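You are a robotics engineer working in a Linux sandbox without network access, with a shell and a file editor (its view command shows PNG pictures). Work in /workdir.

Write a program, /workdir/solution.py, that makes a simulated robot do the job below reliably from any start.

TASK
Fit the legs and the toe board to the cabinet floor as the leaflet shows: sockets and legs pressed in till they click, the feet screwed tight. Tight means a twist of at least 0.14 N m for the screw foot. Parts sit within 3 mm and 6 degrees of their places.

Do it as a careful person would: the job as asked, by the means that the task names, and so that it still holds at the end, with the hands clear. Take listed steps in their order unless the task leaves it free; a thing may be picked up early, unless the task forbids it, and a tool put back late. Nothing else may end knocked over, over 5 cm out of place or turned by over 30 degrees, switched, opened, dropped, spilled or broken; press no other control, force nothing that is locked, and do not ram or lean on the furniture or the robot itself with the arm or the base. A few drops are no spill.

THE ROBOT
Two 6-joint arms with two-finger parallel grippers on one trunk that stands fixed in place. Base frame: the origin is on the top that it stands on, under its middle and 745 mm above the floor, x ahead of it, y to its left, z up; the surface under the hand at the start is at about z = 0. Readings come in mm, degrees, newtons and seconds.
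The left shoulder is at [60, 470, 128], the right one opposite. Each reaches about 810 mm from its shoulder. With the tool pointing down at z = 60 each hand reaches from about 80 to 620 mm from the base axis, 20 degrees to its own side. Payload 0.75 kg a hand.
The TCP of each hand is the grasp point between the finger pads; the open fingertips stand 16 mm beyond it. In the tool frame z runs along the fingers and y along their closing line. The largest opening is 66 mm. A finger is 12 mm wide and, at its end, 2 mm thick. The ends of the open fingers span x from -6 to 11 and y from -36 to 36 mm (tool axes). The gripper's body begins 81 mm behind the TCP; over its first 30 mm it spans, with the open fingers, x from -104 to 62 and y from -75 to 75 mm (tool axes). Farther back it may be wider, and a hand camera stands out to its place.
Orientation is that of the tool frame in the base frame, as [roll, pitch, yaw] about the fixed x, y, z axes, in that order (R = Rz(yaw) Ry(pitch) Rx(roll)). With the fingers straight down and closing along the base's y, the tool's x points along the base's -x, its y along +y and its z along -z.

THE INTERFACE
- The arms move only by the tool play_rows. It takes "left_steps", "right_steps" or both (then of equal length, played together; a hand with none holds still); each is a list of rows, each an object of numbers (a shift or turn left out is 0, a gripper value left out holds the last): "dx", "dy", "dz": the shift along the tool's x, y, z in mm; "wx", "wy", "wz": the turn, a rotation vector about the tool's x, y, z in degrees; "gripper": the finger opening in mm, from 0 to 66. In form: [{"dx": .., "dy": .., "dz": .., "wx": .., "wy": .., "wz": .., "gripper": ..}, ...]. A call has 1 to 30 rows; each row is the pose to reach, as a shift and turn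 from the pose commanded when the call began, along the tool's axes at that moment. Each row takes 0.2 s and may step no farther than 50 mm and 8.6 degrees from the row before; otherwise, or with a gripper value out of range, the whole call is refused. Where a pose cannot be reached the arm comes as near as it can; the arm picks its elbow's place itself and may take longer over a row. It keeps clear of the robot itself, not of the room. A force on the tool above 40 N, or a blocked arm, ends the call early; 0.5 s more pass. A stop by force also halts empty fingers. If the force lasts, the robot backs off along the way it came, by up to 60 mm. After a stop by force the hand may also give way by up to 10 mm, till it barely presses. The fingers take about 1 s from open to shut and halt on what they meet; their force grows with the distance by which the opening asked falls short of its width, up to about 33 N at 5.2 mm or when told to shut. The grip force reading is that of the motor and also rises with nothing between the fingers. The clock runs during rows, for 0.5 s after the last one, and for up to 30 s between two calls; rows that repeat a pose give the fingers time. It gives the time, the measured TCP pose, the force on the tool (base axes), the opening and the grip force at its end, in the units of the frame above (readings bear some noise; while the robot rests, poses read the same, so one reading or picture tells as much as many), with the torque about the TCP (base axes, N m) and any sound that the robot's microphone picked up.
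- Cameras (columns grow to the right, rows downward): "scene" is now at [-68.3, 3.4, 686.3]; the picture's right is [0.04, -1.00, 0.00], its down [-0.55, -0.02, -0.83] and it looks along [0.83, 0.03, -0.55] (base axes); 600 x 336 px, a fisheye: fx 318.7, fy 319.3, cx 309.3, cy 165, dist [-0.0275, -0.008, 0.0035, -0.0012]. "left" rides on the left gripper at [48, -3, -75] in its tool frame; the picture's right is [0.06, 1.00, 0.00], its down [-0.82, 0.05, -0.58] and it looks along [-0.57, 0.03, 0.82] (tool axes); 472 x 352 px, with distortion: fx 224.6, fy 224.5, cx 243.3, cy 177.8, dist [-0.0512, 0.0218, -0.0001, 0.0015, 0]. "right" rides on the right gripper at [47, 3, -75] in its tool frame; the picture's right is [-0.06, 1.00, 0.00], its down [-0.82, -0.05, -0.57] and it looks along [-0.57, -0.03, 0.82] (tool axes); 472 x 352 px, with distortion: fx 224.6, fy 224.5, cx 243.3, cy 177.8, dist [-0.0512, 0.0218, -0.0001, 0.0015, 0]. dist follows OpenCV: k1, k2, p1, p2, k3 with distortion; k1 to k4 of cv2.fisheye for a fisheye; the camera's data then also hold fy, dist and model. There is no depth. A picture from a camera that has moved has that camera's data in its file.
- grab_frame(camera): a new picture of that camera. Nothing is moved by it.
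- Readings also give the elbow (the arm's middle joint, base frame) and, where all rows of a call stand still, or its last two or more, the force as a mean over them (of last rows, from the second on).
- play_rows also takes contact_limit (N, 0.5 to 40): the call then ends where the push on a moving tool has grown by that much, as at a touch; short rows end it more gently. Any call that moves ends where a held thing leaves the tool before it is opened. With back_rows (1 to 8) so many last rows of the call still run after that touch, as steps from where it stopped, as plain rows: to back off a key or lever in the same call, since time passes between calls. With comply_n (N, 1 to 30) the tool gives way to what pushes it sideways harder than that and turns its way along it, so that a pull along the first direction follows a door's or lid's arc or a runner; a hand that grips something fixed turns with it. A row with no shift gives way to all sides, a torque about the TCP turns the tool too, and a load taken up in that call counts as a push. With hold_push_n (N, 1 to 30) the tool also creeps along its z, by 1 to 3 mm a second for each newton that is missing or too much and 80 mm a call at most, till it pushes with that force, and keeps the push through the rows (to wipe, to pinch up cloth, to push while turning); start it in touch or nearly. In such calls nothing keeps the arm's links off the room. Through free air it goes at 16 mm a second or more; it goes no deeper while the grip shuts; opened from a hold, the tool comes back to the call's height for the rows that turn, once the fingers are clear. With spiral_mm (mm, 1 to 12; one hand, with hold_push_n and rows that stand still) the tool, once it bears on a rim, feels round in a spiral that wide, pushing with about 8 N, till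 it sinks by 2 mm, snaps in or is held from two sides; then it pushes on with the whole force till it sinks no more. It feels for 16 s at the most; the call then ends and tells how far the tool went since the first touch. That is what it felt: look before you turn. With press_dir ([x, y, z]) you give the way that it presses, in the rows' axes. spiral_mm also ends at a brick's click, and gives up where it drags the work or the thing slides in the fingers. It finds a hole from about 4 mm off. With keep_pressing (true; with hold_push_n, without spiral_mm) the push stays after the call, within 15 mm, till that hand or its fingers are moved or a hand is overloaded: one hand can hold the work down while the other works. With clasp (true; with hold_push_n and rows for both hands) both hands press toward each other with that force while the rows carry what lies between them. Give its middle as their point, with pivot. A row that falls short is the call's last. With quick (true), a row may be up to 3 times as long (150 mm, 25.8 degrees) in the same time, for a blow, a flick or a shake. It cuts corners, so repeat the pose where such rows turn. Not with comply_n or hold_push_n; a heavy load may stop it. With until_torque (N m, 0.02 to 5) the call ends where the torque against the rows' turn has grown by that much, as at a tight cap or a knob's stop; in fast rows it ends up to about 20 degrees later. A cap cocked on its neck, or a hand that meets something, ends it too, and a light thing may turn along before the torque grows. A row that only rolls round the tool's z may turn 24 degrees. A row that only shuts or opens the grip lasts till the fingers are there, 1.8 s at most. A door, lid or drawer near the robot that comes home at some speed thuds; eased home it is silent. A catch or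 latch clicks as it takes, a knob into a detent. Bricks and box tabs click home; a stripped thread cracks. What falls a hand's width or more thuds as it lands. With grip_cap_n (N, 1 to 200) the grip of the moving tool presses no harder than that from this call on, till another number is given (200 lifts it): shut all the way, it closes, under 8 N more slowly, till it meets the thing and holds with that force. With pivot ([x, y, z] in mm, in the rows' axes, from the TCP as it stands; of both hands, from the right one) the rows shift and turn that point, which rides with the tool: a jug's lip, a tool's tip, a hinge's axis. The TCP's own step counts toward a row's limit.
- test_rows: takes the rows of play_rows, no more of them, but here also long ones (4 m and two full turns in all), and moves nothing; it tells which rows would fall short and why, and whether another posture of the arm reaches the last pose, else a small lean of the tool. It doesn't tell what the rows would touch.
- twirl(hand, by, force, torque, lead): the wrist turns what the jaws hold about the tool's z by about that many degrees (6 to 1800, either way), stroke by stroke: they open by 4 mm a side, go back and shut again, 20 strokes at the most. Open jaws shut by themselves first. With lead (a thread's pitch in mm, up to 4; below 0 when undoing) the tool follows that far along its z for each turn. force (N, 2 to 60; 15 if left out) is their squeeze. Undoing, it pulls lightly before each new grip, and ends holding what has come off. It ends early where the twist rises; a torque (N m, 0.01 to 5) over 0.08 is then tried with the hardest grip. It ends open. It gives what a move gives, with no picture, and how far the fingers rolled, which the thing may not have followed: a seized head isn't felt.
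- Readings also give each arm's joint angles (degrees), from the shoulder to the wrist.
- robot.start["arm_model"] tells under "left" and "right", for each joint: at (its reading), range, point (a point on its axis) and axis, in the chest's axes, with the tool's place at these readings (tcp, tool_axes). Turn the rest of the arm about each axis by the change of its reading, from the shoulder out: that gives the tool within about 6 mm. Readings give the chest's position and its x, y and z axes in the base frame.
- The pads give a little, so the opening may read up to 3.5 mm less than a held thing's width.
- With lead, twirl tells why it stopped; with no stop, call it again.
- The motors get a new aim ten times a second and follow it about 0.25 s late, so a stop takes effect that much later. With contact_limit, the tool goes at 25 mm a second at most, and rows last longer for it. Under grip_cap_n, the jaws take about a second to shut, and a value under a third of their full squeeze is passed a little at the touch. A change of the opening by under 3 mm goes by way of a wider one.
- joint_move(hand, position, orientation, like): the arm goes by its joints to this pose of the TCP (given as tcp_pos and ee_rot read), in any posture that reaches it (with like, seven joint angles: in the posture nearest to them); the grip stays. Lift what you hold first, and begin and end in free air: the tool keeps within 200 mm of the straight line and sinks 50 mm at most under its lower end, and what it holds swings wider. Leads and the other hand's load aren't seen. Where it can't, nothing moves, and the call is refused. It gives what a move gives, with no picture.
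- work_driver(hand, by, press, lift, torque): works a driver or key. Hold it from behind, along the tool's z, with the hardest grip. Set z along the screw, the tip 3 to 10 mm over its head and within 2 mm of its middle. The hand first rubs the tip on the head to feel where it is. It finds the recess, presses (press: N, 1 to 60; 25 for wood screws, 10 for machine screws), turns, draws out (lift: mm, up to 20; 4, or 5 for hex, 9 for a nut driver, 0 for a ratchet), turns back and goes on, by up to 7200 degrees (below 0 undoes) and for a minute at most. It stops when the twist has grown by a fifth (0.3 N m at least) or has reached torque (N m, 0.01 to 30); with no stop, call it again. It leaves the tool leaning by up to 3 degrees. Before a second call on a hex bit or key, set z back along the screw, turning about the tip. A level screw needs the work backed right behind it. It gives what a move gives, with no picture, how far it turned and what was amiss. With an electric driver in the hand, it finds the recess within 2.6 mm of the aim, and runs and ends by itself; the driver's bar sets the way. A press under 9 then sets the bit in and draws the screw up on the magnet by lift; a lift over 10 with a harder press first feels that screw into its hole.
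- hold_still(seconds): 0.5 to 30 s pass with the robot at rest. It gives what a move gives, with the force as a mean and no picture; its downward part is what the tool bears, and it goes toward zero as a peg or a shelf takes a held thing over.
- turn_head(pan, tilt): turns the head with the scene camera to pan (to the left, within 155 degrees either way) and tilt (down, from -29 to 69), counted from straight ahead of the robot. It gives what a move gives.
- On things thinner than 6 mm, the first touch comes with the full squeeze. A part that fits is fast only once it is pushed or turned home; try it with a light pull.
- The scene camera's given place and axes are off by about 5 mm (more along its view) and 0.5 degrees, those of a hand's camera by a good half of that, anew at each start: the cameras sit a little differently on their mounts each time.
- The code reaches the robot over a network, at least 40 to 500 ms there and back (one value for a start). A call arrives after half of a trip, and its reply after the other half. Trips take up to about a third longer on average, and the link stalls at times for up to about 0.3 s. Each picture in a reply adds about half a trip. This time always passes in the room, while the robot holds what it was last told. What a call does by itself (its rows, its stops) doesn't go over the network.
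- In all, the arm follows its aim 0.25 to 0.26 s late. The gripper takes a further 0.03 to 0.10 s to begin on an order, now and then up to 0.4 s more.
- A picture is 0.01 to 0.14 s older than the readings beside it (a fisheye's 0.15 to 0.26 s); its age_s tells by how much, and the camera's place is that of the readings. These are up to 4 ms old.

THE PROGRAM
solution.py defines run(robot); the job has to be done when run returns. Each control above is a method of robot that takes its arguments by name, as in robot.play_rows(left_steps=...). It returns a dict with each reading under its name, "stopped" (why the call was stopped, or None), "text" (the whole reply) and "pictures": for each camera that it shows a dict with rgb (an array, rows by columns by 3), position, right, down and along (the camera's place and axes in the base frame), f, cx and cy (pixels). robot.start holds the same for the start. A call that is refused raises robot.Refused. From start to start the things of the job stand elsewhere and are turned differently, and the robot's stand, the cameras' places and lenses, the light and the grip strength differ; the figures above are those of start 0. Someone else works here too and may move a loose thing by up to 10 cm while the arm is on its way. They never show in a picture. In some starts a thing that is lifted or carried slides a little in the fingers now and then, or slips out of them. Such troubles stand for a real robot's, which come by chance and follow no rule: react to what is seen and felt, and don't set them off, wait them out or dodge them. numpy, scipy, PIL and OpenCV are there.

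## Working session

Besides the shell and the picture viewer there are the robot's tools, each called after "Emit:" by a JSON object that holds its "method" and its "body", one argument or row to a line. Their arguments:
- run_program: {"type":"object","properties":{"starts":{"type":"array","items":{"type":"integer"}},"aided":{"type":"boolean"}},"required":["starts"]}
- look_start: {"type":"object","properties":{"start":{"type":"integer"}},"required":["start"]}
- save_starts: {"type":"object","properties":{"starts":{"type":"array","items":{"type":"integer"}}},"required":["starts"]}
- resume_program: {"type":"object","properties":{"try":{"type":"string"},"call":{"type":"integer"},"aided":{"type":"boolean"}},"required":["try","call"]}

Start 0 reads:
time_s: 0.0
left_tcp_pos: [378.5, 644.8, 223.2]
left_ee_rot: [-179.4, -1.5, -179.8]
left_wrist_force: [0.0, -0.1, 0.2]
left_moment: [-0.02, 0.0, 0.0]
left_grip_width: 66.0
left_gripper_force: 0.0
left_joint angles: [-28.7, 1.8, 0.0, 88.8, -0.2, 91.0, -28.5]
left_elbow: [120.9, 502.9, 426.0]
right_tcp_pos: [313.5, -276.4, 254.0]
right_ee_rot: [-179.5, -0.6, -179.9]
right_wrist_force: [0.6, 0.5, 0.4]
right_moment: [0.06, 0.03, 0.01]
right_grip_width: 66.0
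right_gripper_force: 0.0
right_joint angles: [37.4, -7.0, 0.0, 93.1, 0.0, 94.7, 37.2]
right_elbow: [77.8, -456.0, 433.0]
chest position: [-0.1, 0.1, 127.8]
chest axes: [[1.0, -0.0002, 0.0], [0.0002, 1.0, 0.0], [0.0, 0.0, 1.0]]
head pan, tilt: [2.1, 33.5]
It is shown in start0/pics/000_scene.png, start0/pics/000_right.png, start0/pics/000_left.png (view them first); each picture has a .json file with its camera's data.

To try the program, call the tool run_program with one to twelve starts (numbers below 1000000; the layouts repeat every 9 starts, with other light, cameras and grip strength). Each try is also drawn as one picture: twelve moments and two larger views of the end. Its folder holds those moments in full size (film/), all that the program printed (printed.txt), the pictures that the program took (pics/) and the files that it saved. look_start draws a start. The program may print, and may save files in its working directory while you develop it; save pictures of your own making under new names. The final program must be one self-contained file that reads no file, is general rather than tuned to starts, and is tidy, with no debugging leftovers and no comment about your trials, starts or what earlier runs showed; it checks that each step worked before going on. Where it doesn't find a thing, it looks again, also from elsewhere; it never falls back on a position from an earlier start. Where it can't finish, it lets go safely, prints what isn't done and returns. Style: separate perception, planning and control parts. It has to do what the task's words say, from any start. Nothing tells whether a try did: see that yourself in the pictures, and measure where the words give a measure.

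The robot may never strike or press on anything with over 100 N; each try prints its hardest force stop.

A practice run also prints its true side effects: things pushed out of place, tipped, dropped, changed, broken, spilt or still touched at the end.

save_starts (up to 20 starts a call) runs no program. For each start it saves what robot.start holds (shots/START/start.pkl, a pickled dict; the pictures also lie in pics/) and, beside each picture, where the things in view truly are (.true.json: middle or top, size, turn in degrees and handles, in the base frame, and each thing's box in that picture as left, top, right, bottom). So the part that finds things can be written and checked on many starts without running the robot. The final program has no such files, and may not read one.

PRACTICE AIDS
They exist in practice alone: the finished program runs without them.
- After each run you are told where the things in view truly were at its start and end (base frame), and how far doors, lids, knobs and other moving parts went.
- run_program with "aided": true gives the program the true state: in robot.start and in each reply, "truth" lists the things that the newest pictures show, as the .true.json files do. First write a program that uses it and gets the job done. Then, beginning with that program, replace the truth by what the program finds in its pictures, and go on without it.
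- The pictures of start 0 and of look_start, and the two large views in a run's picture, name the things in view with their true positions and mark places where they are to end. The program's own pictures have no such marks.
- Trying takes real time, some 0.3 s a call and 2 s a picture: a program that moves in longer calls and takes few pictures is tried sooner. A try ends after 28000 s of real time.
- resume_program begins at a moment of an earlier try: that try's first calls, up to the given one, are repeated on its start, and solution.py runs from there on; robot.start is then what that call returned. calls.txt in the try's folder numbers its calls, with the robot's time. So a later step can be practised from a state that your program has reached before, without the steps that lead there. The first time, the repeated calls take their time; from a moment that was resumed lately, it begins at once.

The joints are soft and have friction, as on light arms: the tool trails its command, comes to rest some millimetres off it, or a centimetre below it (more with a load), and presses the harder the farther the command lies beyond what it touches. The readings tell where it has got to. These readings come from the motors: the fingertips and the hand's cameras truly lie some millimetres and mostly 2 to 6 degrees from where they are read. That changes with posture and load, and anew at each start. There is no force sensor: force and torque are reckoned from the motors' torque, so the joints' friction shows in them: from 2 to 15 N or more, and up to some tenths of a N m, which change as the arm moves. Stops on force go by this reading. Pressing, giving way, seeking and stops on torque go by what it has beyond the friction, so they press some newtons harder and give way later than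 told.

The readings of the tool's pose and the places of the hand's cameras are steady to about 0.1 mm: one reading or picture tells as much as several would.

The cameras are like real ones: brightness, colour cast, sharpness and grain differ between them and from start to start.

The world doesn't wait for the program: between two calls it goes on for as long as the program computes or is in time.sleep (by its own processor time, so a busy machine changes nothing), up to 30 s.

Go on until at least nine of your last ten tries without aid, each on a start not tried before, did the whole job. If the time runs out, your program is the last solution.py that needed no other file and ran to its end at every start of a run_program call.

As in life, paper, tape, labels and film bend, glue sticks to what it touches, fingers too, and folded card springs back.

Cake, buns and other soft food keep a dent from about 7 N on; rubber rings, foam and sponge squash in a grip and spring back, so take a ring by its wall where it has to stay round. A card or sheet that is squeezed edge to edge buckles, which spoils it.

```bash
cd /workdir; ls -laR . | head -50; cat start0/pics/*.json; nproc; free -g; python3 -V; pip list 2>/dev/null | head -50
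```

```text
.:
total 16
drwxr-xr-x  4 agent agent 4096 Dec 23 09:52 .
drwxr-xr-x 22 root  root  4096 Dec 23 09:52 ..
drwxr-xr-x  2 agent agent 4096 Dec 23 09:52 pics
drwxr-xr-x  3 agent agent 4096 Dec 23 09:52 start0

./pics:
total 8
drwxr-xr-x 2 agent agent 4096 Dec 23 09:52 .
drwxr-xr-x 4 agent agent 4096 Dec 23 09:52 ..

./start0:
total 12
drwxr-xr-x 3 agent agent 4096 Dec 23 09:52 .
drwxr-xr-x 4 agent agent 4096 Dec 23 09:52 ..
drwxr-xr-x 2 agent agent 4096 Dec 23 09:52 pics

./start0/pics:
total 788
drwxr-xr-x 2 agent agent   4096 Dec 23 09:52 .
drwxr-xr-x 3 agent agent   4096 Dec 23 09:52 ..
-rw-r--r-- 1 agent agent    275 Jan  1  1970 000_left.json
-rw-r--r-- 1 agent agent 197806 Jan  1  1970 000_left.png
-rw-r--r-- 1 agent agent    277 Jan  1  1970 000_right.json
-rw-r--r-- 1 agent agent 224270 Jan  1  1970 000_right.png
-rw-r--r-- 1 agent agent    269 Jan  1  1970 000_scene.json
-rw-r--r-- 1 agent agent 359865 Jan  1  1970 000_scene.png
{"position": [332.9, 642.1, 299.3], "right": [-0.0634, 0.9979, -0.0077], "down": [0.8302, 0.0571, 0.5546], "along": [0.5539, 0.0288, -0.8321], "f": 224.6, "cx": 243.3, "cy": 177.8, "fy": 224.5, "dist": [-0.0512, 0.0218, -0.0001, 0.0015, 0], "model": "radial", "age_s": 0.046}{"position": [267.1, -272.8, 329.7], "right": [0.0573, 0.9983, -0.0077], "down": [0.8221, -0.0429, 0.5677], "along": [0.5665, -0.0389, -0.8232], "f": 224.6, "cx": 243.3, "cy": 177.8, "fy": 224.5, "dist": [-0.0512, 0.0218, -0.0001, 0.0015, 0], "model": "radial", "age_s": 0.034}{"position": [-68.3, 3.4, 686.3], "right": [0.0357, -0.9994, 0.0], "down": [-0.5514, -0.0197, -0.834], "along": [0.8335, 0.0298, -0.5517], "f": 318.7, "cx": 309.3, "cy": 165.0, "fy": 319.3, "dist": [-0.0275, -0.008, 0.0035, -0.0012], "model": "fisheye", "age_s": 0.183}2
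               total        used        free      shared  buff/cache   available
Mem:               3           0           3           0           0           3
Swap:              0           0           0
Python 3.13.15
```

View /workdir/start0/pics/000_scene.png

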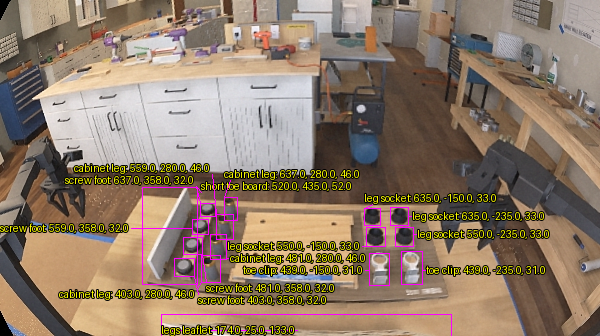

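View /workdir/start0/pics/000_right.png

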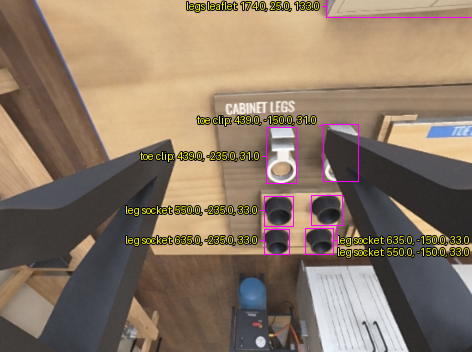

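View /workdir/start0/pics/000_left.png

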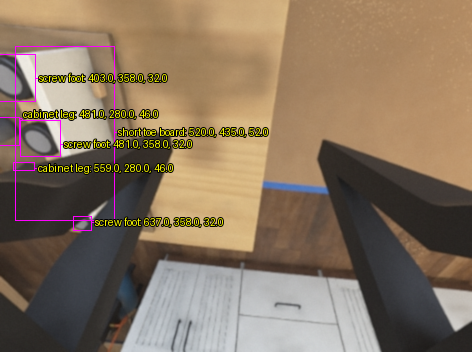

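Emit:
{"method": "save_starts", "body": {
  "starts": [0,1,2,3,4,5,6,7,8,9,10,11,12,13,14,15,16,17]
}}

```text
shots/0: start.pkl, pics/000_scene.true.json, pics/000_right.true.json, pics/000_left.true.json
shots/1: start.pkl, pics/000_scene.true.json, pics/000_right.true.json, pics/000_left.true.json
shots/2: start.pkl, pics/000_scene.true.json, pics/000_right.true.json, pics/000_left.true.json
shots/3: start.pkl, pics/000_scene.true.json, pics/000_right.true.json, pics/000_left.true.json
shots/4: start.pkl, pics/000_scene.true.json, pics/000_right.true.json, pics/000_left.true.json
shots/5: start.pkl, pics/000_scene.true.json, pics/000_right.true.json, pics/000_left.true.json
shots/6: start.pkl, pics/000_scene.true.json, pics/000_right.true.json, pics/000_left.true.json
shots/7: start.pkl, pics/000_scene.true.json, pics/000_right.true.json, pics/000_left.true.json
shots/8: start.pkl, pics/000_scene.true.json, pics/000_right.true.json, pics/000_left.true.json
shots/9: start.pkl, pics/000_scene.true.json, pics/000_right.true.json, pics/000_left.true.json
shots/10: start.pkl, pics/000_scene.true.json, pics/000_right.true.json, pics/000_left.true.json
shots/11: start.pkl, pics/000_scene.true.json, pics/000_right.true.json, pics/000_left.true.json
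shots/12: start.pkl, pics/000_scene.true.json, pics/000_right.true.json, pics/000_left.true.json
shots/13: start.pkl, pics/000_scene.true.json, pics/000_right.true.json, pics/000_left.true.json
shots/14: start.pkl, pics/000_scene.true.json, pics/000_right.true.json, pics/000_left.true.json
shots/15: start.pkl, pics/000_scene.true.json, pics/000_right.true.json, pics/000_left.true.json
shots/16: start.pkl, pics/000_scene.true.json, pics/000_right.true.json, pics/000_left.true.json
shots/17: start.pkl, pics/000_scene.true.json, pics/000_right.true.json, pics/000_left.true.json
```

Emit:
{"method": "look_start", "body": {
  "start": 1
}}

```text
time_s: 0.0
left_tcp_pos: [378.6, 644.4, 215.9]
left_ee_rot: [-179.3, -1.5, -179.8]
left_wrist_force: [-0.2, -0.1, -0.4]
left_moment: [-0.03, -0.01, -0.03]
left_grip_width: 65.9
left_gripper_force: 0.1
left_joint angles: [-28.7, 1.8, 0.0, 90.2, -0.1, 89.7, -28.5]
left_elbow: [120.9, 503.0, 426.1]
right_tcp_pos: [369.7, -252.5, 226.7]
right_ee_rot: [-179.5, -0.6, -179.8]
right_wrist_force: [0.3, -0.5, 0.3]
right_moment: [-0.02, 0.02, 0.04]
right_grip_width: 65.9
right_gripper_force: 0.0
right_joint angles: [35.1, 4.2, 0.0, 85.1, 0.0, 91.5, 34.9]
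right_elbow: [127.1, -423.0, 423.0]
chest position: [-0.1, 0.1, 128.0]
chest axes: [[1.0, -0.0002, 0.0], [0.0002, 1.0, 0.0], [0.0, 0.0, 1.0]]
head pan, tilt: [9.2, 39.9]
pictures: runs/002_start1/pics/000_scene.png, runs/002_start1/pics/000_right.png, runs/002_start1/pics/000_left.png
```

```bash
cd /workdir; cat shots/0/pics/000_scene.true.json; echo; python3 -c "
import pickle
d=pickle.load(open('shots/0/start.pkl','rb'))
for k,v in d.items():
    if k=='pictures':
        for c,p in v.items(): print(c,{a:(b if a!='rgb' else b.shape) for a,b in p.items()})
    else: print(k,':',v)
"; python3 -c "
import numpy,scipy,cv2,PIL;print(numpy.__version__,scipy.__version__,cv2.__version__,PIL.__version__)"; python3 -c "import matplotlib" ; python3 -c "import torch"; python3 -c "import sklearn"
```

```text
{"time_s": 0.0, "things": [{"name": "toe clip", "centre": [439.0, -150.0, 31.0], "size": [43.0, 75.0, 38.0], "yaw": 90.0, "tilt": 0, "foot_top_z": [12.0, 50.0], "box": [369, 253, 389, 285]}, {"name": "toe clip", "centre": [439.0, -235.0, 31.0], "size": [43.0, 75.0, 38.0], "yaw": 90.0, "tilt": 0, "foot_top_z": [12.0, 50.0], "box": [401, 251, 422, 284]}, {"name": "short toe board", "centre": [520.0, 435.0, 52.0], "size": [305.0, 12.0, 80.0], "yaw": 180.0, "tilt": 0, "foot_top_z": [12.0, 92.0], "box": [142, 187, 197, 284]}, {"name": "leg socket", "centre": [635.0, -150.0, 33.0], "size": [52.0, 51.0, 37.0], "yaw": 90.0, "tilt": 0, "foot_top_z": [14.0, 51.0], "box": [364, 208, 380, 225]}, {"name": "cabinet leg", "centre": [637.0, 280.0, 46.0], "size": [33.0, 33.0, 68.0], "yaw": 90.0, "tilt": 0, "foot_top_z": [12.0, 80.0], "box": [224, 197, 237, 220]}, {"name": "screw foot", "centre": [637.0, 358.0, 32.0], "size": [47.0, 46.0, 33.0], "yaw": 90.0, "tilt": 0, "foot_top_z": [15.0, 48.0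], "box": [200, 203, 215, 216]}, {"name": "leg socket", "centre": [550.0, -150.0, 33.0], "size": [52.0, 51.0, 37.0], "yaw": 90.0, "tilt": 0, "foot_top_z": [14.0, 51.0], "box": [366, 227, 385, 246]}, {"name": "cabinet leg", "centre": [559.0, 280.0, 46.0], "size": [33.0, 33.0, 68.0], "yaw": 90.0, "tilt": 0, "foot_top_z": [12.0, 80.0], "box": [216, 214, 233, 239]}, {"name": "screw foot", "centre": [559.0, 358.0, 32.0], "size": [47.0, 46.0, 33.0], "yaw": 90.0, "tilt": 0, "foot_top_z": [15.0, 48.0], "box": [192, 219, 208, 234]}, {"name": "leg socket", "centre": [635.0, -235.0, 33.0], "size": [52.0, 51.0, 37.0], "yaw": 90.0, "tilt": 0, "foot_top_z": [14.0, 51.0], "box": [390, 207, 408, 225]}, {"name": "cabinet leg", "centre": [481.0, 280.0, 46.0], "size": [33.0, 33.0, 68.0], "yaw": 90.0, "tilt": 0, "foot_top_z": [12.0, 80.0], "box": [210, 234, 226, 259]}, {"name": "screw foot", "centre": [481.0, 358.0, 32.0], "size": [47.0, 46.0, 33.0], "yaw": 90.0, "tilt": 0, "foot_top_z": [15.0, 48.0], "box": [183, 237, 202, 254]}, {"name": "leg socket", "centre": [550.0, -235.0, 33.0], "size": [52.0, 51.0, 37.0], "yaw": 90.0, "tilt": 0, "foot_top_z": [14.0, 51.0], "box": [395, 227, 413, 246]}, {"name": "cabinet leg", "centre": [403.0, 280.0, 46.0], "size": [33.0, 33.0, 68.0], "yaw": 90.0, "tilt": 0, "foot_top_z": [12.0, 80.0], "box": [201, 255, 220, 282]}, {"name": "screw foot", "centre": [403.0, 358.0, 32.0], "size": [47.0, 46.0, 33.0], "yaw": 90.0, "tilt": 0, "foot_top_z": [15.0, 48.0], "box": [174, 258, 194, 276]}, {"name": "legs leaflet", "centre": [174.0, 25.0, 133.0], "size": [420.0, 193.0, 265.0], "yaw": 90.0, "tilt": 0, "foot_top_z": [0.0, 265.0], "box": [161, 314, 451, 400]}]}
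stopped : None
text : time_s: 0.0
left_tcp_pos: [378.5, 644.8, 223.2]
left_ee_rot: [-179.4, -1.5, -179.8]
left_wrist_force: [0.0, -0.1, 0.2]
left_moment: [-0.02, 0.0, 0.0]
left_grip_width: 66.0
left_gripper_force: 0.0
left_joint angles: [-28.7, 1.8, 0.0, 88.8, -0.2, 91.0, -28.5]
left_elbow: [120.9, 502.9, 426.0]
right_tcp_pos: [313.5, -276.4, 254.0]
right_ee_rot: [-179.5, -0.6, -179.9]
right_wrist_force: [0.6, 0.5, 0.4]
right_moment: [0.06, 0.03, 0.01]
right_grip_width: 66.0
right_gripper_force: 0.0
right_joint angles: [37.4, -7.0, 0.0, 93.1, 0.0, 94.7, 37.2]
right_elbow: [77.8, -456.0, 433.0]
chest position: [-0.1, 0.1, 127.8]
chest axes: [[1.0, -0.0002, 0.0], [0.0002, 1.0, 0.0], [0.0, 0.0, 1.0]]
head pan, tilt: [2.1, 33.5]
time_s : 0.0
left_tcp_pos : [378.5, 644.8, 223.2]
left_ee_rot : [-179.4, -1.5, -179.8]
left_wrist_force : [0.0, -0.1, 0.2]
left_moment : [-0.02, 0.0, 0.0]
left_grip_width : 66.0
left_gripper_force : 0.0
left_joint angles : [-28.7, 1.8, 0.0, 88.8, -0.2, 91.0, -28.5]
left_elbow : [120.9, 502.9, 426.0]
right_tcp_pos : [313.5, -276.4, 254.0]
right_ee_rot : [-179.5, -0.6, -179.9]
right_wrist_force : [0.6, 0.5, 0.4]
right_moment : [0.06, 0.03, 0.01]
right_grip_width : 66.0
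right_gripper_force : 0.0
right_joint angles : [37.4, -7.0, 0.0, 93.1, 0.0, 94.7, 37.2]
right_elbow : [77.8, -456.0, 433.0]
chest position : [-0.1, 0.1, 127.8]
chest axes : [[1.0, -0.0002, 0.0], [0.0002, 1.0, 0.0], [0.0, 0.0, 1.0]]
head pan, tilt : [2.1, 33.5]
scene {'position': array([-68.3,   3.4, 686.3]), 'right': array([ 0.0357, -0.9994,  0.    ]), 'down': array([-0.5514, -0.0197, -0.834 ]), 'along': array([ 0.8335,  0.0298, -0.5517]), 'f': 318.7, 'cx': 309.3, 'cy': 165.0, 'fy': 319.3, 'dist': array([-0.0275, -0.008 ,  0.0035, -0.0012]), 'model': 'fisheye', 'age_s': 0.183, 'rgb': (336, 600, 3)}
right {'position': array([ 267.1, -272.8,  329.7]), 'right': array([ 0.0573,  0.9983, -0.0077]), 'down': array([ 0.8221, -0.0429,  0.5677]), 'along': array([ 0.5665, -0.0389, -0.8232]), 'f': 224.6, 'cx': 243.3, 'cy': 177.8, 'fy': 224.5, 'dist': array([-0.0512,  0.0218, -0.0001,  0.0015,  0.    ]), 'model': 'radial', 'age_s': 0.034, 'rgb': (352, 472, 3)}
left {'position': array([332.9, 642.1, 299.3]), 'right': array([-0.0634,  0.9979, -0.0077]), 'down': array([0.8302, 0.0571, 0.5546]), 'along': array([ 0.5539,  0.0288, -0.8321]), 'f': 224.6, 'cx': 243.3, 'cy': 177.8, 'fy': 224.5, 'dist': array([-0.0512,  0.0218, -0.0001,  0.0015,  0.    ]), 'model': 'radial', 'age_s': 0.046, 'rgb': (352, 472, 3)}
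arm_model : {'left': {'at': [-28.66, 1.79, 0.0, 88.81, -0.19, 91.02, -28.49], 'range': [[-175.0, 175.0], [-104.0, 70.0], [0.0, 0.0], [2.0, 178.0], [-175.0, 175.0], [-105.0, 126.0], [-175.0, 175.0]], 'point': [[60.0, 470.0, -48.0], [60.0, 470.0, 0.0], [60.0, 470.0, 0.0], [120.4, 503.0, 298.0], [295.9, 599.0, 295.9], [383.7, 646.9, 294.9], [380.9, 645.8, 190.2]], 'axis': [[0.0, 0.0, -1.0], [-0.4796, 0.8775, 0.0], [0.0, 0.0, 0.0], [-0.4796, 0.8775, 0.0], [-0.8774, -0.4796, 0.0104], [-0.4796, 0.8775, 0.0033], [0.0263, 0.0107, 0.9996]], 'slides': [False, False, False, False, False, False, False], 'tcp': [378.5, 644.8, 95.2], 'tool_axes': [[-0.9997, -0.0036, 0.0255], [-0.0039, 0.9999, -0.0106], [-0.0255, -0.0107, -0.9996]]}, 'right': {'at': [37.38, -7.01, 0.0, 93.1, -0.01, 94.74, 37.17], 'range': [[-175.0, 175.0], [-104.0, 70.0], [0.0, 0.0], [2.0, 178.0], [-175.0, 175.0], [-105.0, 126.0], [-175.0, 175.0]], 'point': [[60.0, -470.0, -48.0], [60.0, -470.0, 0.0], [60.0, -470.0, 0.0], [77.9, -456.3, 305.1], [236.4, -335.2, 318.7], [315.7, -274.6, 325.5], [314.5, -275.5, 220.8]], 'axis': [[0.0, 0.0, 1.0], [-0.6071, 0.7946, 0.0], [0.0, 0.0, 0.0], [-0.6071, 0.7946, 0.0], [0.7927, 0.6057, 0.0682], [-0.6071, 0.7946, -0.0001], [-0.0115, -0.0089, -0.9999]], 'slides': [False, False, False, False, False, False, False], 'tcp': [313.5, -276.4, 125.8], 'tool_axes': [[-0.9999, -0.0028, 0.0107], [-0.0029, 1.0, -0.0089], [-0.0107, -0.0089, -0.9999]]}}
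2.3.5 1.16.1 4.12.0 12.3.0Traceback (most recent call last):
  File "<string>", line 1, in <module>
    import matplotlib
ModuleNotFoundError: No module named 'matplotlib'
Traceback (most recent call last):
  File "<string>", line 1, in <module>
    import torch
ModuleNotFoundError: No module named 'torch'
Traceback (most recent call last):
  File "<string>", line 1, in <module>
    import sklearn
ModuleNotFoundError: No module named 'sklearn'
```

View /workdir/runs/002_start1/pics/000_scene.png

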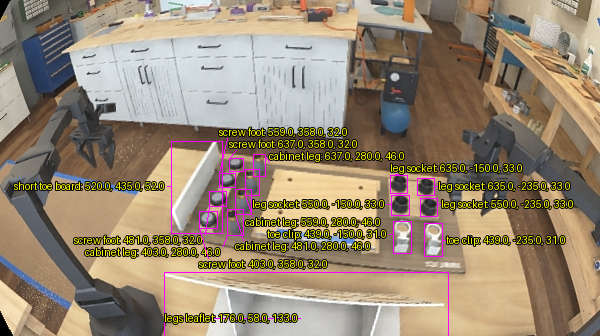

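```bash
cd /workdir; cat > tools_montage.py <<'E'
import pickle,sys,numpy as np,cv2,json
ims=[]
for s in range(9):
    d=pickle.load(open(f'shots/{s}/start.pkl','rb'))
    ims.append(d['pictures']['scene']['rgb'])
m=np.vstack([np.hstack(ims[i*3:i*3+3]) for i in range(3)])
cv2.imwrite('m.png',m[:,:,::-1])
for s in range(18):
    d=pickle.load(open(f'shots/{s}/start.pkl','rb'))
    t=json.load(open(f'shots/{s}/pics/000_scene.true.json'))['things']
    print(s,d['left_tcp_pos'],d['right_tcp_pos'],d['head pan, tilt'],d['pictures']['scene']['position'],d['chest position'])
    print('   ',[(x['name'][-6:],x['centre'],x['yaw']) for x in t if x['name'] in('toe clip','short toe board','legs leaflet') or x['name'] not in('leg socket','cabinet leg','screw foot')])
E
python3 tools_montage.py
```

```text
0 [378.5, 644.8, 223.2] [313.5, -276.4, 254.0] [2.1, 33.5] [-68.3   3.4 686.3] [-0.1, 0.1, 127.8]
    [('e clip', [439.0, -150.0, 31.0], 90.0), ('e clip', [439.0, -235.0, 31.0], 90.0), (' board', [520.0, 435.0, 52.0], 180.0), ('eaflet', [174.0, 25.0, 133.0], 90.0)]
1 [378.6, 644.4, 215.9] [369.7, -252.5, 226.7] [9.2, 39.9] [-73.4  14.  676.1] [-0.1, 0.1, 128.0]
    [('e clip', [439.0, -150.0, 31.0], 90.0), ('e clip', [439.0, -235.0, 31.0], 90.0), (' board', [520.0, 435.0, 52.0], 180.0), ('eaflet', [176.0, 58.0, 133.0], 93.0)]
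2 [378.7, 644.4, 222.9] [348.0, -230.1, 226.6] [20.1, 61.5] [-97.4  22.9 646.7] [0.1, -0.0, 127.9]
    [('e clip', [439.0, -150.0, 31.0], 90.0), ('e clip', [439.0, -235.0, 31.0], 90.0), (' board', [520.0, 435.0, 52.0], 180.0), ('eaflet', [177.0, 20.0, 133.0], 89.0)]
3 [378.5, 644.6, 215.5] [351.5, -224.3, 226.8] [1.0, 41.5] [-73.4   1.5 673.8] [-0.0, -0.1, 128.0]
    [('e clip', [439.0, -150.0, 31.0], 90.0), ('e clip', [439.0, -235.0, 31.0], 90.0), (' board', [520.0, 435.0, 52.0], 180.0), ('eaflet', [176.0, -11.0, 133.0], 89.0)]
4 [378.6, 644.5, 213.8] [382.1, -242.0, 226.5] [3.7, 49.4] [-80.3   5.1 662.3] [0.1, -0.2, 127.9]
    [('e clip', [439.0, -150.0, 31.0], 90.0), ('e clip', [439.0, -235.0, 31.0], 90.0), (' board', [520.0, 435.0, 52.0], 180.0), ('eaflet', [179.0, 61.0, 133.0], 88.0)]
5 [343.6, 79.9, 225.0] [319.8, -268.9, 262.9] [-5.7, 66.5] [-100.1   -5.9  641.1] [0.2, 0.1, 128.0]
    [('e clip', [439.0, -150.0, 31.0], 90.0), ('e clip', [439.0, -235.0, 31.0], 90.0), (' board', [520.0, 435.0, 52.0], 180.0), ('eaflet', [170.0, 123.0, 133.0], 93.0)]
6 [395.6, 471.0, 203.4] [395.7, -469.4, 203.1] [-0.9, 28.6] [-65.9  -1.4 694.2] [0.2, -0.0, 128.0]
    [('e clip', [439.0, -150.0, 31.0], 90.0), ('e clip', [439.0, -235.0, 31.0], 90.0), (' board', [520.0, 435.0, 52.0], -180.0), ('eaflet', [179.0, 187.0, 133.0], 88.0)]
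7 [378.4, 644.6, 222.8] [308.6, -281.2, 293.3] [29.1, 38.4] [-82.4  43.2 678.4] [-0.1, -0.0, 128.0]
    [('e clip', [439.0, -150.0, 31.0], 90.0), ('e clip', [439.0, -235.0, 31.0], 90.0), (' board', [520.0, 435.0, 52.0], 180.0)]
8 [378.7, 644.5, 215.5] [284.5, -210.3, 307.2] [19.9, 50.9] [-86.2  26.7 660.2] [-0.1, 0.1, 127.8]
    [('e clip', [439.0, -150.0, 31.0], 90.0), ('e clip', [439.0, -235.0, 31.0], 90.0), (' board', [520.0, 435.0, 52.0], 180.0)]
9 [378.5, 644.6, 215.1] [353.4, -221.9, 226.2] [21.9, 28.6] [-72.7  35.1 694.2] [0.1, 0.0, 128.1]
    [('e clip', [439.0, -150.0, 31.0], 90.0), ('e clip', [439.0, -235.0, 31.0], 90.0), (' board', [520.0, 435.0, 52.0], 180.0), ('eaflet', [174.0, 25.0, 133.0], 90.0)]
10 [341.5, 86.6, 252.4] [342.5, -238.7, 260.3] [9.1, 52.8] [-84.5  12.1 657.6] [0.0, 0.0, 128.1]
    [('e clip', [439.0, -150.0, 31.0], 90.0), ('e clip', [439.0, -235.0, 31.0], 90.0), (' board', [520.0, 435.0, 52.0], -180.0), ('eaflet', [176.0, 58.0, 133.0], 93.0)]
11 [378.5, 644.5, 223.0] [314.4, -275.6, 299.8] [9.6, 59.5] [-91.9  11.5 649.1] [0.1, 0.0, 128.0]
    [('e clip', [439.0, -150.0, 31.0], 90.0), ('e clip', [439.0, -235.0, 31.0], 90.0), (' board', [520.0, 435.0, 52.0], 180.0), ('eaflet', [177.0, 20.0, 133.0], 89.0)]
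12 [378.4, 644.7, 215.6] [350.9, -225.8, 227.1] [-4.9, 51.4] [-82.5  -6.6 659.4] [0.0, -0.0, 127.9]
    [('e clip', [439.0, -150.0, 31.0], 90.0), ('e clip', [439.0, -235.0, 31.0], 90.0), (' board', [520.0, 435.0, 52.0], 180.0), ('eaflet', [176.0, -11.0, 133.0], 89.0)]
13 [378.7, 644.5, 213.3] [357.0, -312.9, 254.9] [23.9, 54.7] [-91.9  30.3 655.1] [-0.0, -0.0, 128.1]
    [('e clip', [439.0, -150.0, 31.0], 90.0), ('e clip', [439.0, -235.0, 31.0], 90.0), (' board', [520.0, 435.0, 52.0], 180.0), ('eaflet', [179.0, 61.0, 133.0], 88.0)]
14 [378.3, 644.3, 222.6] [269.5, -229.1, 314.6] [12.5, 67.9] [-103.1   12.6  639.8] [-0.1, -0.0, 128.1]
    [('e clip', [439.0, -150.0, 31.0], 90.0), ('e clip', [439.0, -235.0, 31.0], 90.0), (' board', [520.0, 435.0, 52.0], 180.0), ('eaflet', [170.0, 123.0, 133.0], 93.0)]
15 [378.5, 644.3, 217.4] [396.0, -469.5, 221.2] [21.3, 62.7] [-99.3  23.7 645.3] [-0.1, -0.1, 128.1]
    [('e clip', [439.0, -150.0, 31.0], 90.0), ('e clip', [439.0, -235.0, 31.0], 90.0), (' board', [520.0, 435.0, 52.0], -180.0)]
16 [396.3, 470.8, 256.7] [340.2, -240.8, 262.9] [20.7, 56.5] [-92.2  25.6 652.8] [-0.0, 0.0, 128.1]
    [('e clip', [439.0, -150.0, 31.0], 90.0), ('e clip', [439.0, -235.0, 31.0], 90.0), (' board', [520.0, 435.0, 52.0], -180.0), (' panel', [520.0, 70.0, 21.0], 90.0)]
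17 [395.5, 469.2, 202.9] [310.0, -281.2, 331.9] [22.6, 59.8] [-96.6  26.4 648.7] [-0.1, -0.0, 127.9]
    [('e clip', [439.0, -150.0, 31.0], 90.0), ('e clip', [439.0, -235.0, 31.0], 90.0), (' board', [520.0, 435.0, 52.0], 180.0), ('eaflet', [171.0, 172.0, 133.0], 90.0)]
```

View /workdir/m.png

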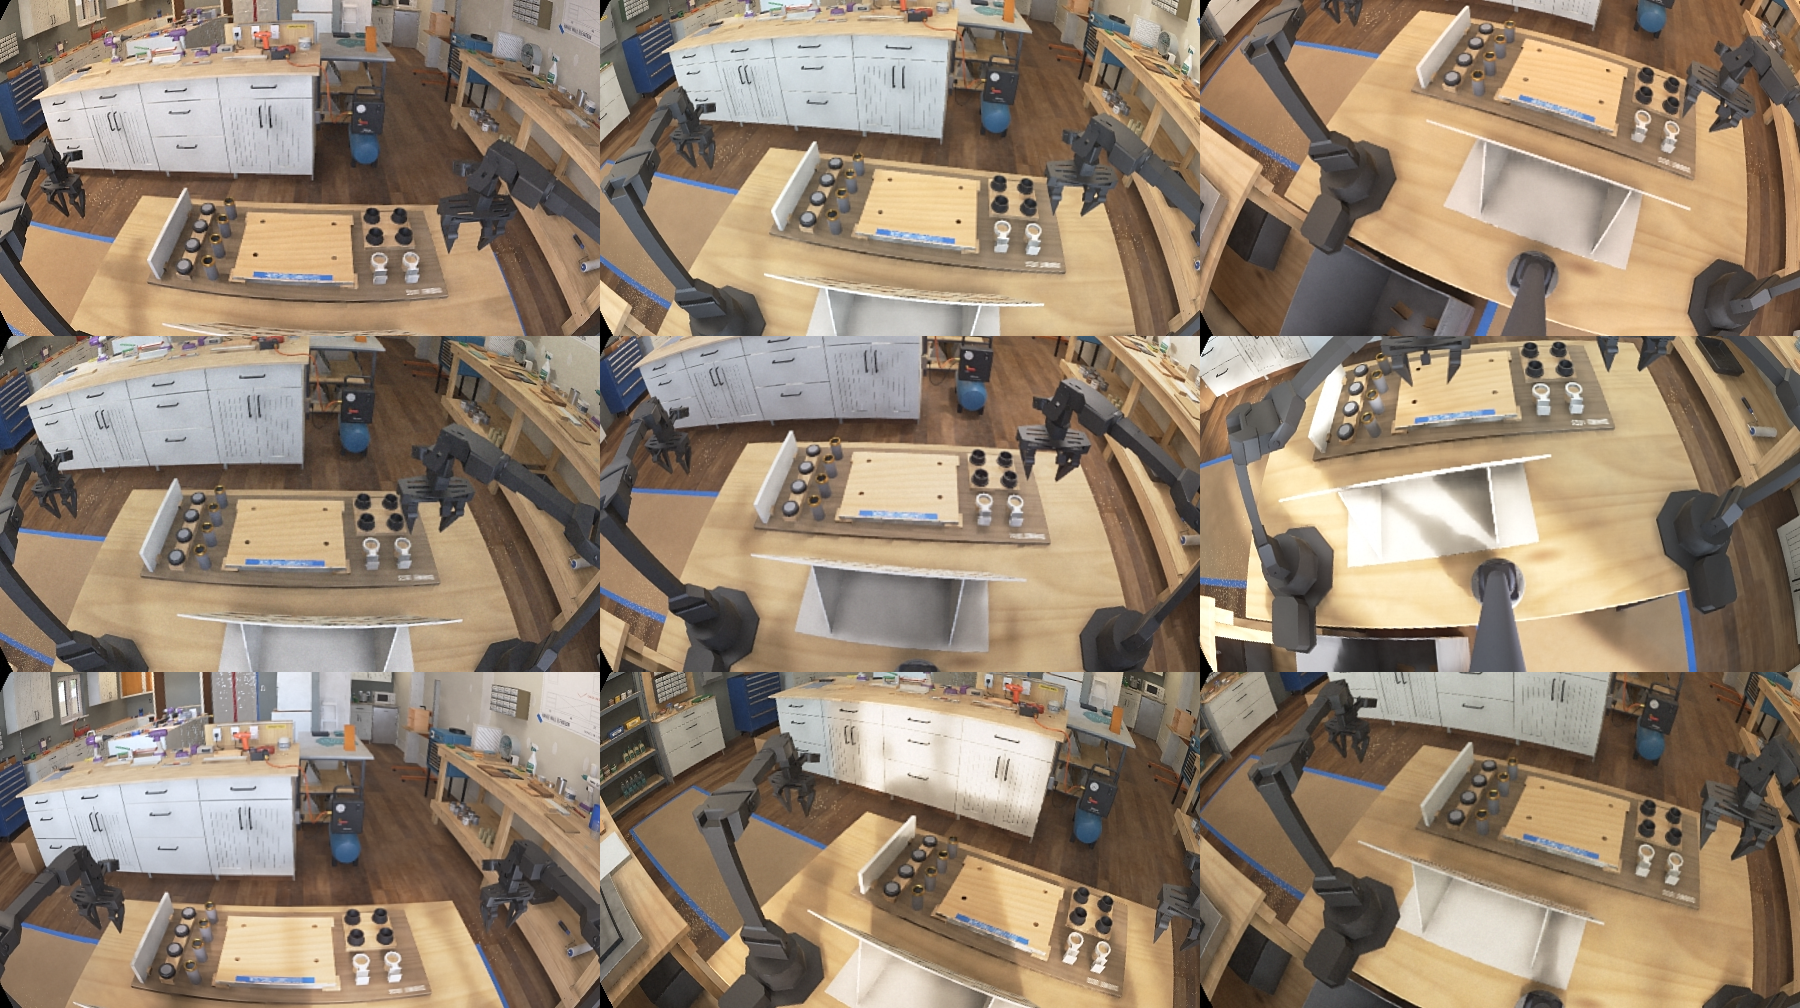

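```bash
cd /workdir; python3 - <<'E'
import json,collections
S=collections.Counter()
for s in range(18):
    for c in('scene','left','right'):
        t=json.load(open(f'shots/{s}/pics/000_{c}.true.json'))['things']
        for x in t:
            x=dict(x);x.pop('box');S[json.dumps(x)]+=1
for k in sorted(S): print(S[k],k)
E
python3 - <<'E'
import pickle,cv2,numpy as np
d=pickle.load(open('/workdir/shots/4/start.pkl','rb'))
im=d['pictures']['scene']['rgb'][80:230,130:470]
cv2.imwrite('/workdir/m.png',cv2.resize(im,None,fx=5,fy=5,interpolation=cv2.INTER_CUBIC)[:,:,::-1])
E
```

```text
Traceback (most recent call last):
  File "<stdin>", line 7, in <module>
KeyError: 'box'
```

View /workdir/m.png

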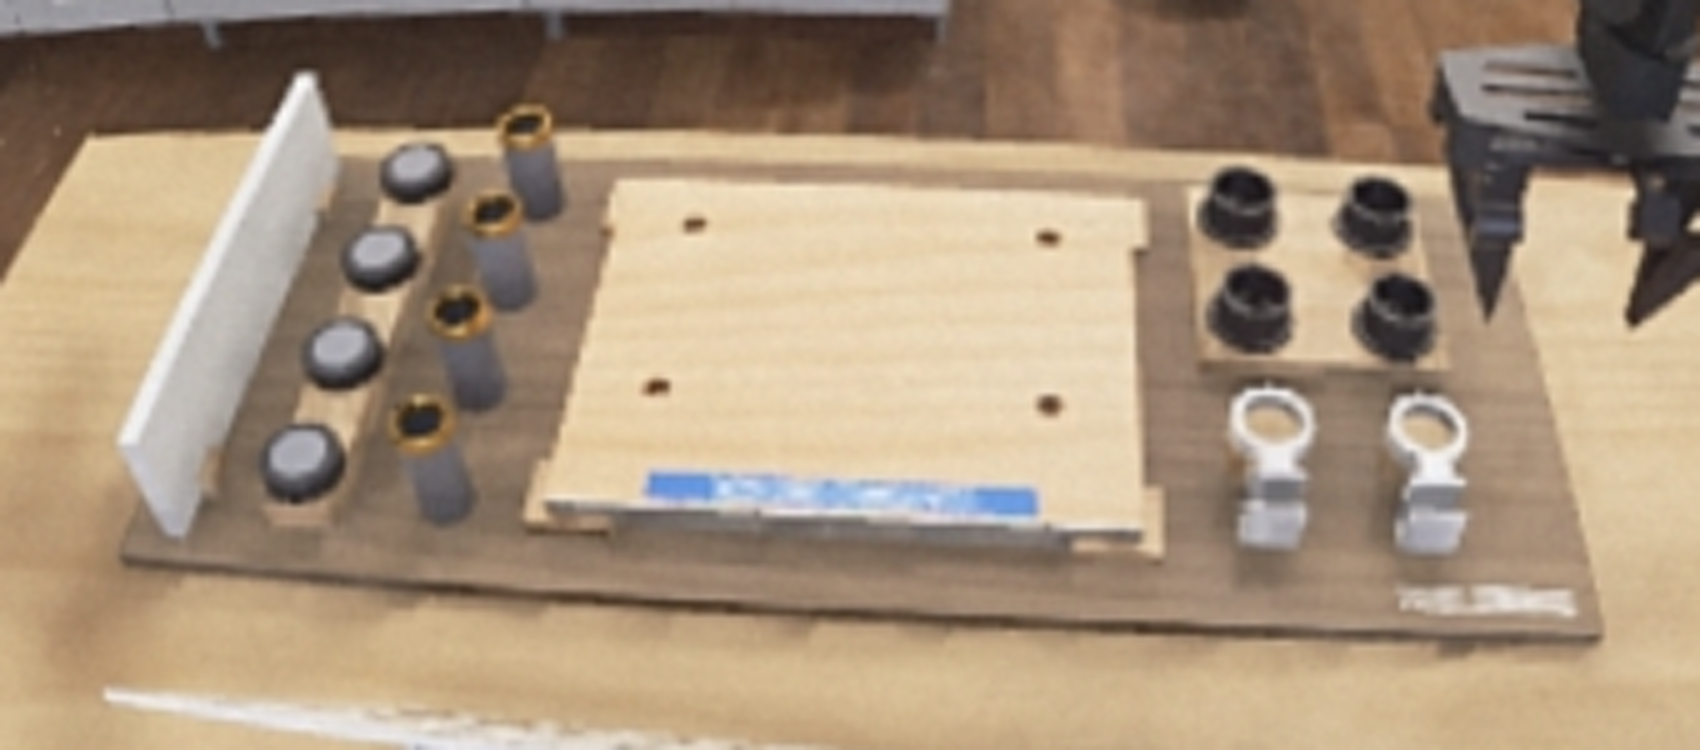

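```bash
cd /workdir; python3 - <<'E'
import json,collections
S=collections.Counter()
for s in range(18):
    for c in('scene','left','right'):
        t=json.load(open(f'shots/{s}/pics/000_{c}.true.json'))['things']
        for x in t:
            x=dict(x);x.pop('box',None);S[json.dumps(x)]+=1
for k in sorted(S): print(S[k],k)
E
python3 - <<'E'
import pickle,cv2,numpy as np
ims=[]
for s in range(18):
    d=pickle.load(open(f'/workdir/shots/{s}/start.pkl','rb'))
    p=d['pictures']
    print(s,[(c,p[c]['f'],p[c]['fy'],p[c]['cx'],p[c]['cy'],p[c]['rgb'].shape[:2],p[c]['model']) for c in p])
    if s<12: ims.append(p['right']['rgb'])
m=np.vstack([np.hstack(ims[i*4:i*4+4]) for i in range(3)])
cv2.imwrite('/workdir/m.png',m[:,:,::-1])
E
```

```text
3 {"name": "cabinet floor panel", "centre": [520.0, 70.0, 21.0], "size": [305.0, 250.0, 18.0], "yaw": 90.0, "tilt": 0, "foot_top_z": [12.0, 30.0]}
54 {"name": "cabinet leg", "centre": [403.0, 280.0, 46.0], "size": [33.0, 33.0, 68.0], "yaw": 90.0, "tilt": 0, "foot_top_z": [12.0, 80.0]}
54 {"name": "cabinet leg", "centre": [481.0, 280.0, 46.0], "size": [33.0, 33.0, 68.0], "yaw": 90.0, "tilt": 0, "foot_top_z": [12.0, 80.0]}
54 {"name": "cabinet leg", "centre": [559.0, 280.0, 46.0], "size": [33.0, 33.0, 68.0], "yaw": 90.0, "tilt": 0, "foot_top_z": [12.0, 80.0]}
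54 {"name": "cabinet leg", "centre": [637.0, 280.0, 46.0], "size": [33.0, 33.0, 68.0], "yaw": 90.0, "tilt": 0, "foot_top_z": [12.0, 80.0]}
54 {"name": "leg socket", "centre": [550.0, -150.0, 33.0], "size": [52.0, 51.0, 37.0], "yaw": 90.0, "tilt": 0, "foot_top_z": [14.0, 51.0]}
54 {"name": "leg socket", "centre": [550.0, -235.0, 33.0], "size": [52.0, 51.0, 37.0], "yaw": 90.0, "tilt": 0, "foot_top_z": [14.0, 51.0]}
54 {"name": "leg socket", "centre": [635.0, -150.0, 33.0], "size": [52.0, 51.0, 37.0], "yaw": 90.0, "tilt": 0, "foot_top_z": [14.0, 51.0]}
54 {"name": "leg socket", "centre": [635.0, -235.0, 33.0], "size": [52.0, 51.0, 37.0], "yaw": 90.0, "tilt": 0, "foot_top_z": [14.0, 51.0]}
6 {"name": "legs leaflet", "centre": [170.0, 123.0, 133.0], "size": [420.0, 193.0, 265.0], "yaw": 93.0, "tilt": 0, "foot_top_z": [0.0, 265.0]}
3 {"name": "legs leaflet", "centre": [171.0, 172.0, 133.0], "size": [420.0, 193.0, 265.0], "yaw": 90.0, "tilt": 0, "foot_top_z": [0.0, 265.0]}
6 {"name": "legs leaflet", "centre": [174.0, 25.0, 133.0], "size": [420.0, 193.0, 265.0], "yaw": 90.0, "tilt": 0, "foot_top_z": [0.0, 265.0]}
6 {"name": "legs leaflet", "centre": [176.0, -11.0, 133.0], "size": [420.0, 193.0, 265.0], "yaw": 89.0, "tilt": 0, "foot_top_z": [0.0, 265.0]}
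6 {"name": "legs leaflet", "centre": [176.0, 58.0, 133.0], "size": [420.0, 193.0, 265.0], "yaw": 93.0, "tilt": 0, "foot_top_z": [0.0, 265.0]}
6 {"name": "legs leaflet", "centre": [177.0, 20.0, 133.0], "size": [420.0, 193.0, 265.0], "yaw": 89.0, "tilt": 0, "foot_top_z": [0.0, 265.0]}
3 {"name": "legs leaflet", "centre": [179.0, 187.0, 133.0], "size": [420.0, 193.0, 265.0], "yaw": 88.0, "tilt": 0, "foot_top_z": [0.0, 265.0]}
6 {"name": "legs leaflet", "centre": [179.0, 61.0, 133.0], "size": [420.0, 193.0, 265.0], "yaw": 88.0, "tilt": 0, "foot_top_z": [0.0, 265.0]}
54 {"name": "screw foot", "centre": [403.0, 358.0, 32.0], "size": [47.0, 46.0, 33.0], "yaw": 90.0, "tilt": 0, "foot_top_z": [15.0, 48.0]}
54 {"name": "screw foot", "centre": [481.0, 358.0, 32.0], "size": [47.0, 46.0, 33.0], "yaw": 90.0, "tilt": 0, "foot_top_z": [15.0, 48.0]}
54 {"name": "screw foot", "centre": [559.0, 358.0, 32.0], "size": [47.0, 46.0, 33.0], "yaw": 90.0, "tilt": 0, "foot_top_z": [15.0, 48.0]}
54 {"name": "screw foot", "centre": [637.0, 358.0, 32.0], "size": [47.0, 46.0, 33.0], "yaw": 90.0, "tilt": 0, "foot_top_z": [15.0, 48.0]}
12 {"name": "short toe board", "centre": [520.0, 435.0, 52.0], "size": [305.0, 12.0, 80.0], "yaw": -180.0, "tilt": 0, "foot_top_z": [12.0, 92.0]}
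42 {"name": "short toe board", "centre": [520.0, 435.0, 52.0], "size": [305.0, 12.0, 80.0], "yaw": 180.0, "tilt": 0, "foot_top_z": [12.0, 92.0]}
54 {"name": "toe clip", "centre": [439.0, -150.0, 31.0], "size": [43.0, 75.0, 38.0], "yaw": 90.0, "tilt": 0, "foot_top_z": [12.0, 50.0]}
54 {"name": "toe clip", "centre": [439.0, -235.0, 31.0], "size": [43.0, 75.0, 38.0], "yaw": 90.0, "tilt": 0, "foot_top_z": [12.0, 50.0]}
0 [('scene', 318.7, 319.3, 309.3, 165.0, (336, 600), 'fisheye'), ('right', 224.6, 224.5, 243.3, 177.8, (352, 472), 'radial'), ('left', 224.6, 224.5, 243.3, 177.8, (352, 472), 'radial')]
1 [('scene', 318.7, 319.3, 309.3, 165.0, (336, 600), 'fisheye'), ('right', 224.6, 224.5, 243.3, 177.8, (352, 472), 'radial'), ('left', 224.6, 224.5, 243.3, 177.8, (352, 472), 'radial')]
2 [('scene', 318.7, 319.3, 309.3, 165.0, (336, 600), 'fisheye'), ('right', 224.6, 224.5, 243.3, 177.8, (352, 472), 'radial'), ('left', 224.6, 224.5, 243.3, 177.8, (352, 472), 'radial')]
3 [('scene', 318.7, 319.3, 309.3, 165.0, (336, 600), 'fisheye'), ('right', 224.6, 224.5, 243.3, 177.8, (352, 472), 'radial'), ('left', 224.6, 224.5, 243.3, 177.8, (352, 472), 'radial')]
4 [('scene', 318.7, 319.3, 309.3, 165.0, (336, 600), 'fisheye'), ('right', 224.6, 224.5, 243.3, 177.8, (352, 472), 'radial'), ('left', 224.6, 224.5, 243.3, 177.8, (352, 472), 'radial')]
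5 [('scene', 318.7, 319.3, 309.3, 165.0, (336, 600), 'fisheye'), ('right', 224.6, 224.5, 243.3, 177.8, (352, 472), 'radial'), ('left', 224.6, 224.5, 243.3, 177.8, (352, 472), 'radial')]
6 [('scene', 318.7, 319.3, 309.3, 165.0, (336, 600), 'fisheye'), ('right', 224.6, 224.5, 243.3, 177.8, (352, 472), 'radial'), ('left', 224.6, 224.5, 243.3, 177.8, (352, 472), 'radial')]
7 [('scene', 318.7, 319.3, 309.3, 165.0, (336, 600), 'fisheye'), ('right', 224.6, 224.5, 243.3, 177.8, (352, 472), 'radial'), ('left', 224.6, 224.5, 243.3, 177.8, (352, 472), 'radial')]
8 [('scene', 318.7, 319.3, 309.3, 165.0, (336, 600), 'fisheye'), ('right', 224.6, 224.5, 243.3, 177.8, (352, 472), 'radial'), ('left', 224.6, 224.5, 243.3, 177.8, (352, 472), 'radial')]
9 [('scene', 318.7, 319.3, 309.3, 165.0, (336, 600), 'fisheye'), ('right', 224.6, 224.5, 243.3, 177.8, (352, 472), 'radial'), ('left', 224.6, 224.5, 243.3, 177.8, (352, 472), 'radial')]
10 [('scene', 318.7, 319.3, 309.3, 165.0, (336, 600), 'fisheye'), ('right', 224.6, 224.5, 243.3, 177.8, (352, 472), 'radial'), ('left', 224.6, 224.5, 243.3, 177.8, (352, 472), 'radial')]
11 [('scene', 318.7, 319.3, 309.3, 165.0, (336, 600), 'fisheye'), ('right', 224.6, 224.5, 243.3, 177.8, (352, 472), 'radial'), ('left', 224.6, 224.5, 243.3, 177.8, (352, 472), 'radial')]
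12 [('scene', 318.7, 319.3, 309.3, 165.0, (336, 600), 'fisheye'), ('right', 224.6, 224.5, 243.3, 177.8, (352, 472), 'radial'), ('left', 224.6, 224.5, 243.3, 177.8, (352, 472), 'radial')]
13 [('scene', 318.7, 319.3, 309.3, 165.0, (336, 600), 'fisheye'), ('right', 224.6, 224.5, 243.3, 177.8, (352, 472), 'radial'), ('left', 224.6, 224.5, 243.3, 177.8, (352, 472), 'radial')]
14 [('scene', 318.7, 319.3, 309.3, 165.0, (336, 600), 'fisheye'), ('right', 224.6, 224.5, 243.3, 177.8, (352, 472), 'radial'), ('left', 224.6, 224.5, 243.3, 177.8, (352, 472), 'radial')]
15 [('scene', 318.7, 319.3, 309.3, 165.0, (336, 600), 'fisheye'), ('right', 224.6, 224.5, 243.3, 177.8, (352, 472), 'radial'), ('left', 224.6, 224.5, 243.3, 177.8, (352, 472), 'radial')]
16 [('scene', 318.7, 319.3, 309.3, 165.0, (336, 600), 'fisheye'), ('right', 224.6, 224.5, 243.3, 177.8, (352, 472), 'radial'), ('left', 224.6, 224.5, 243.3, 177.8, (352, 472), 'radial')]
17 [('scene', 318.7, 319.3, 309.3, 165.0, (336, 600), 'fisheye'), ('right', 224.6, 224.5, 243.3, 177.8, (352, 472), 'radial'), ('left', 224.6, 224.5, 243.3, 177.8, (352, 472), 'radial')]
```

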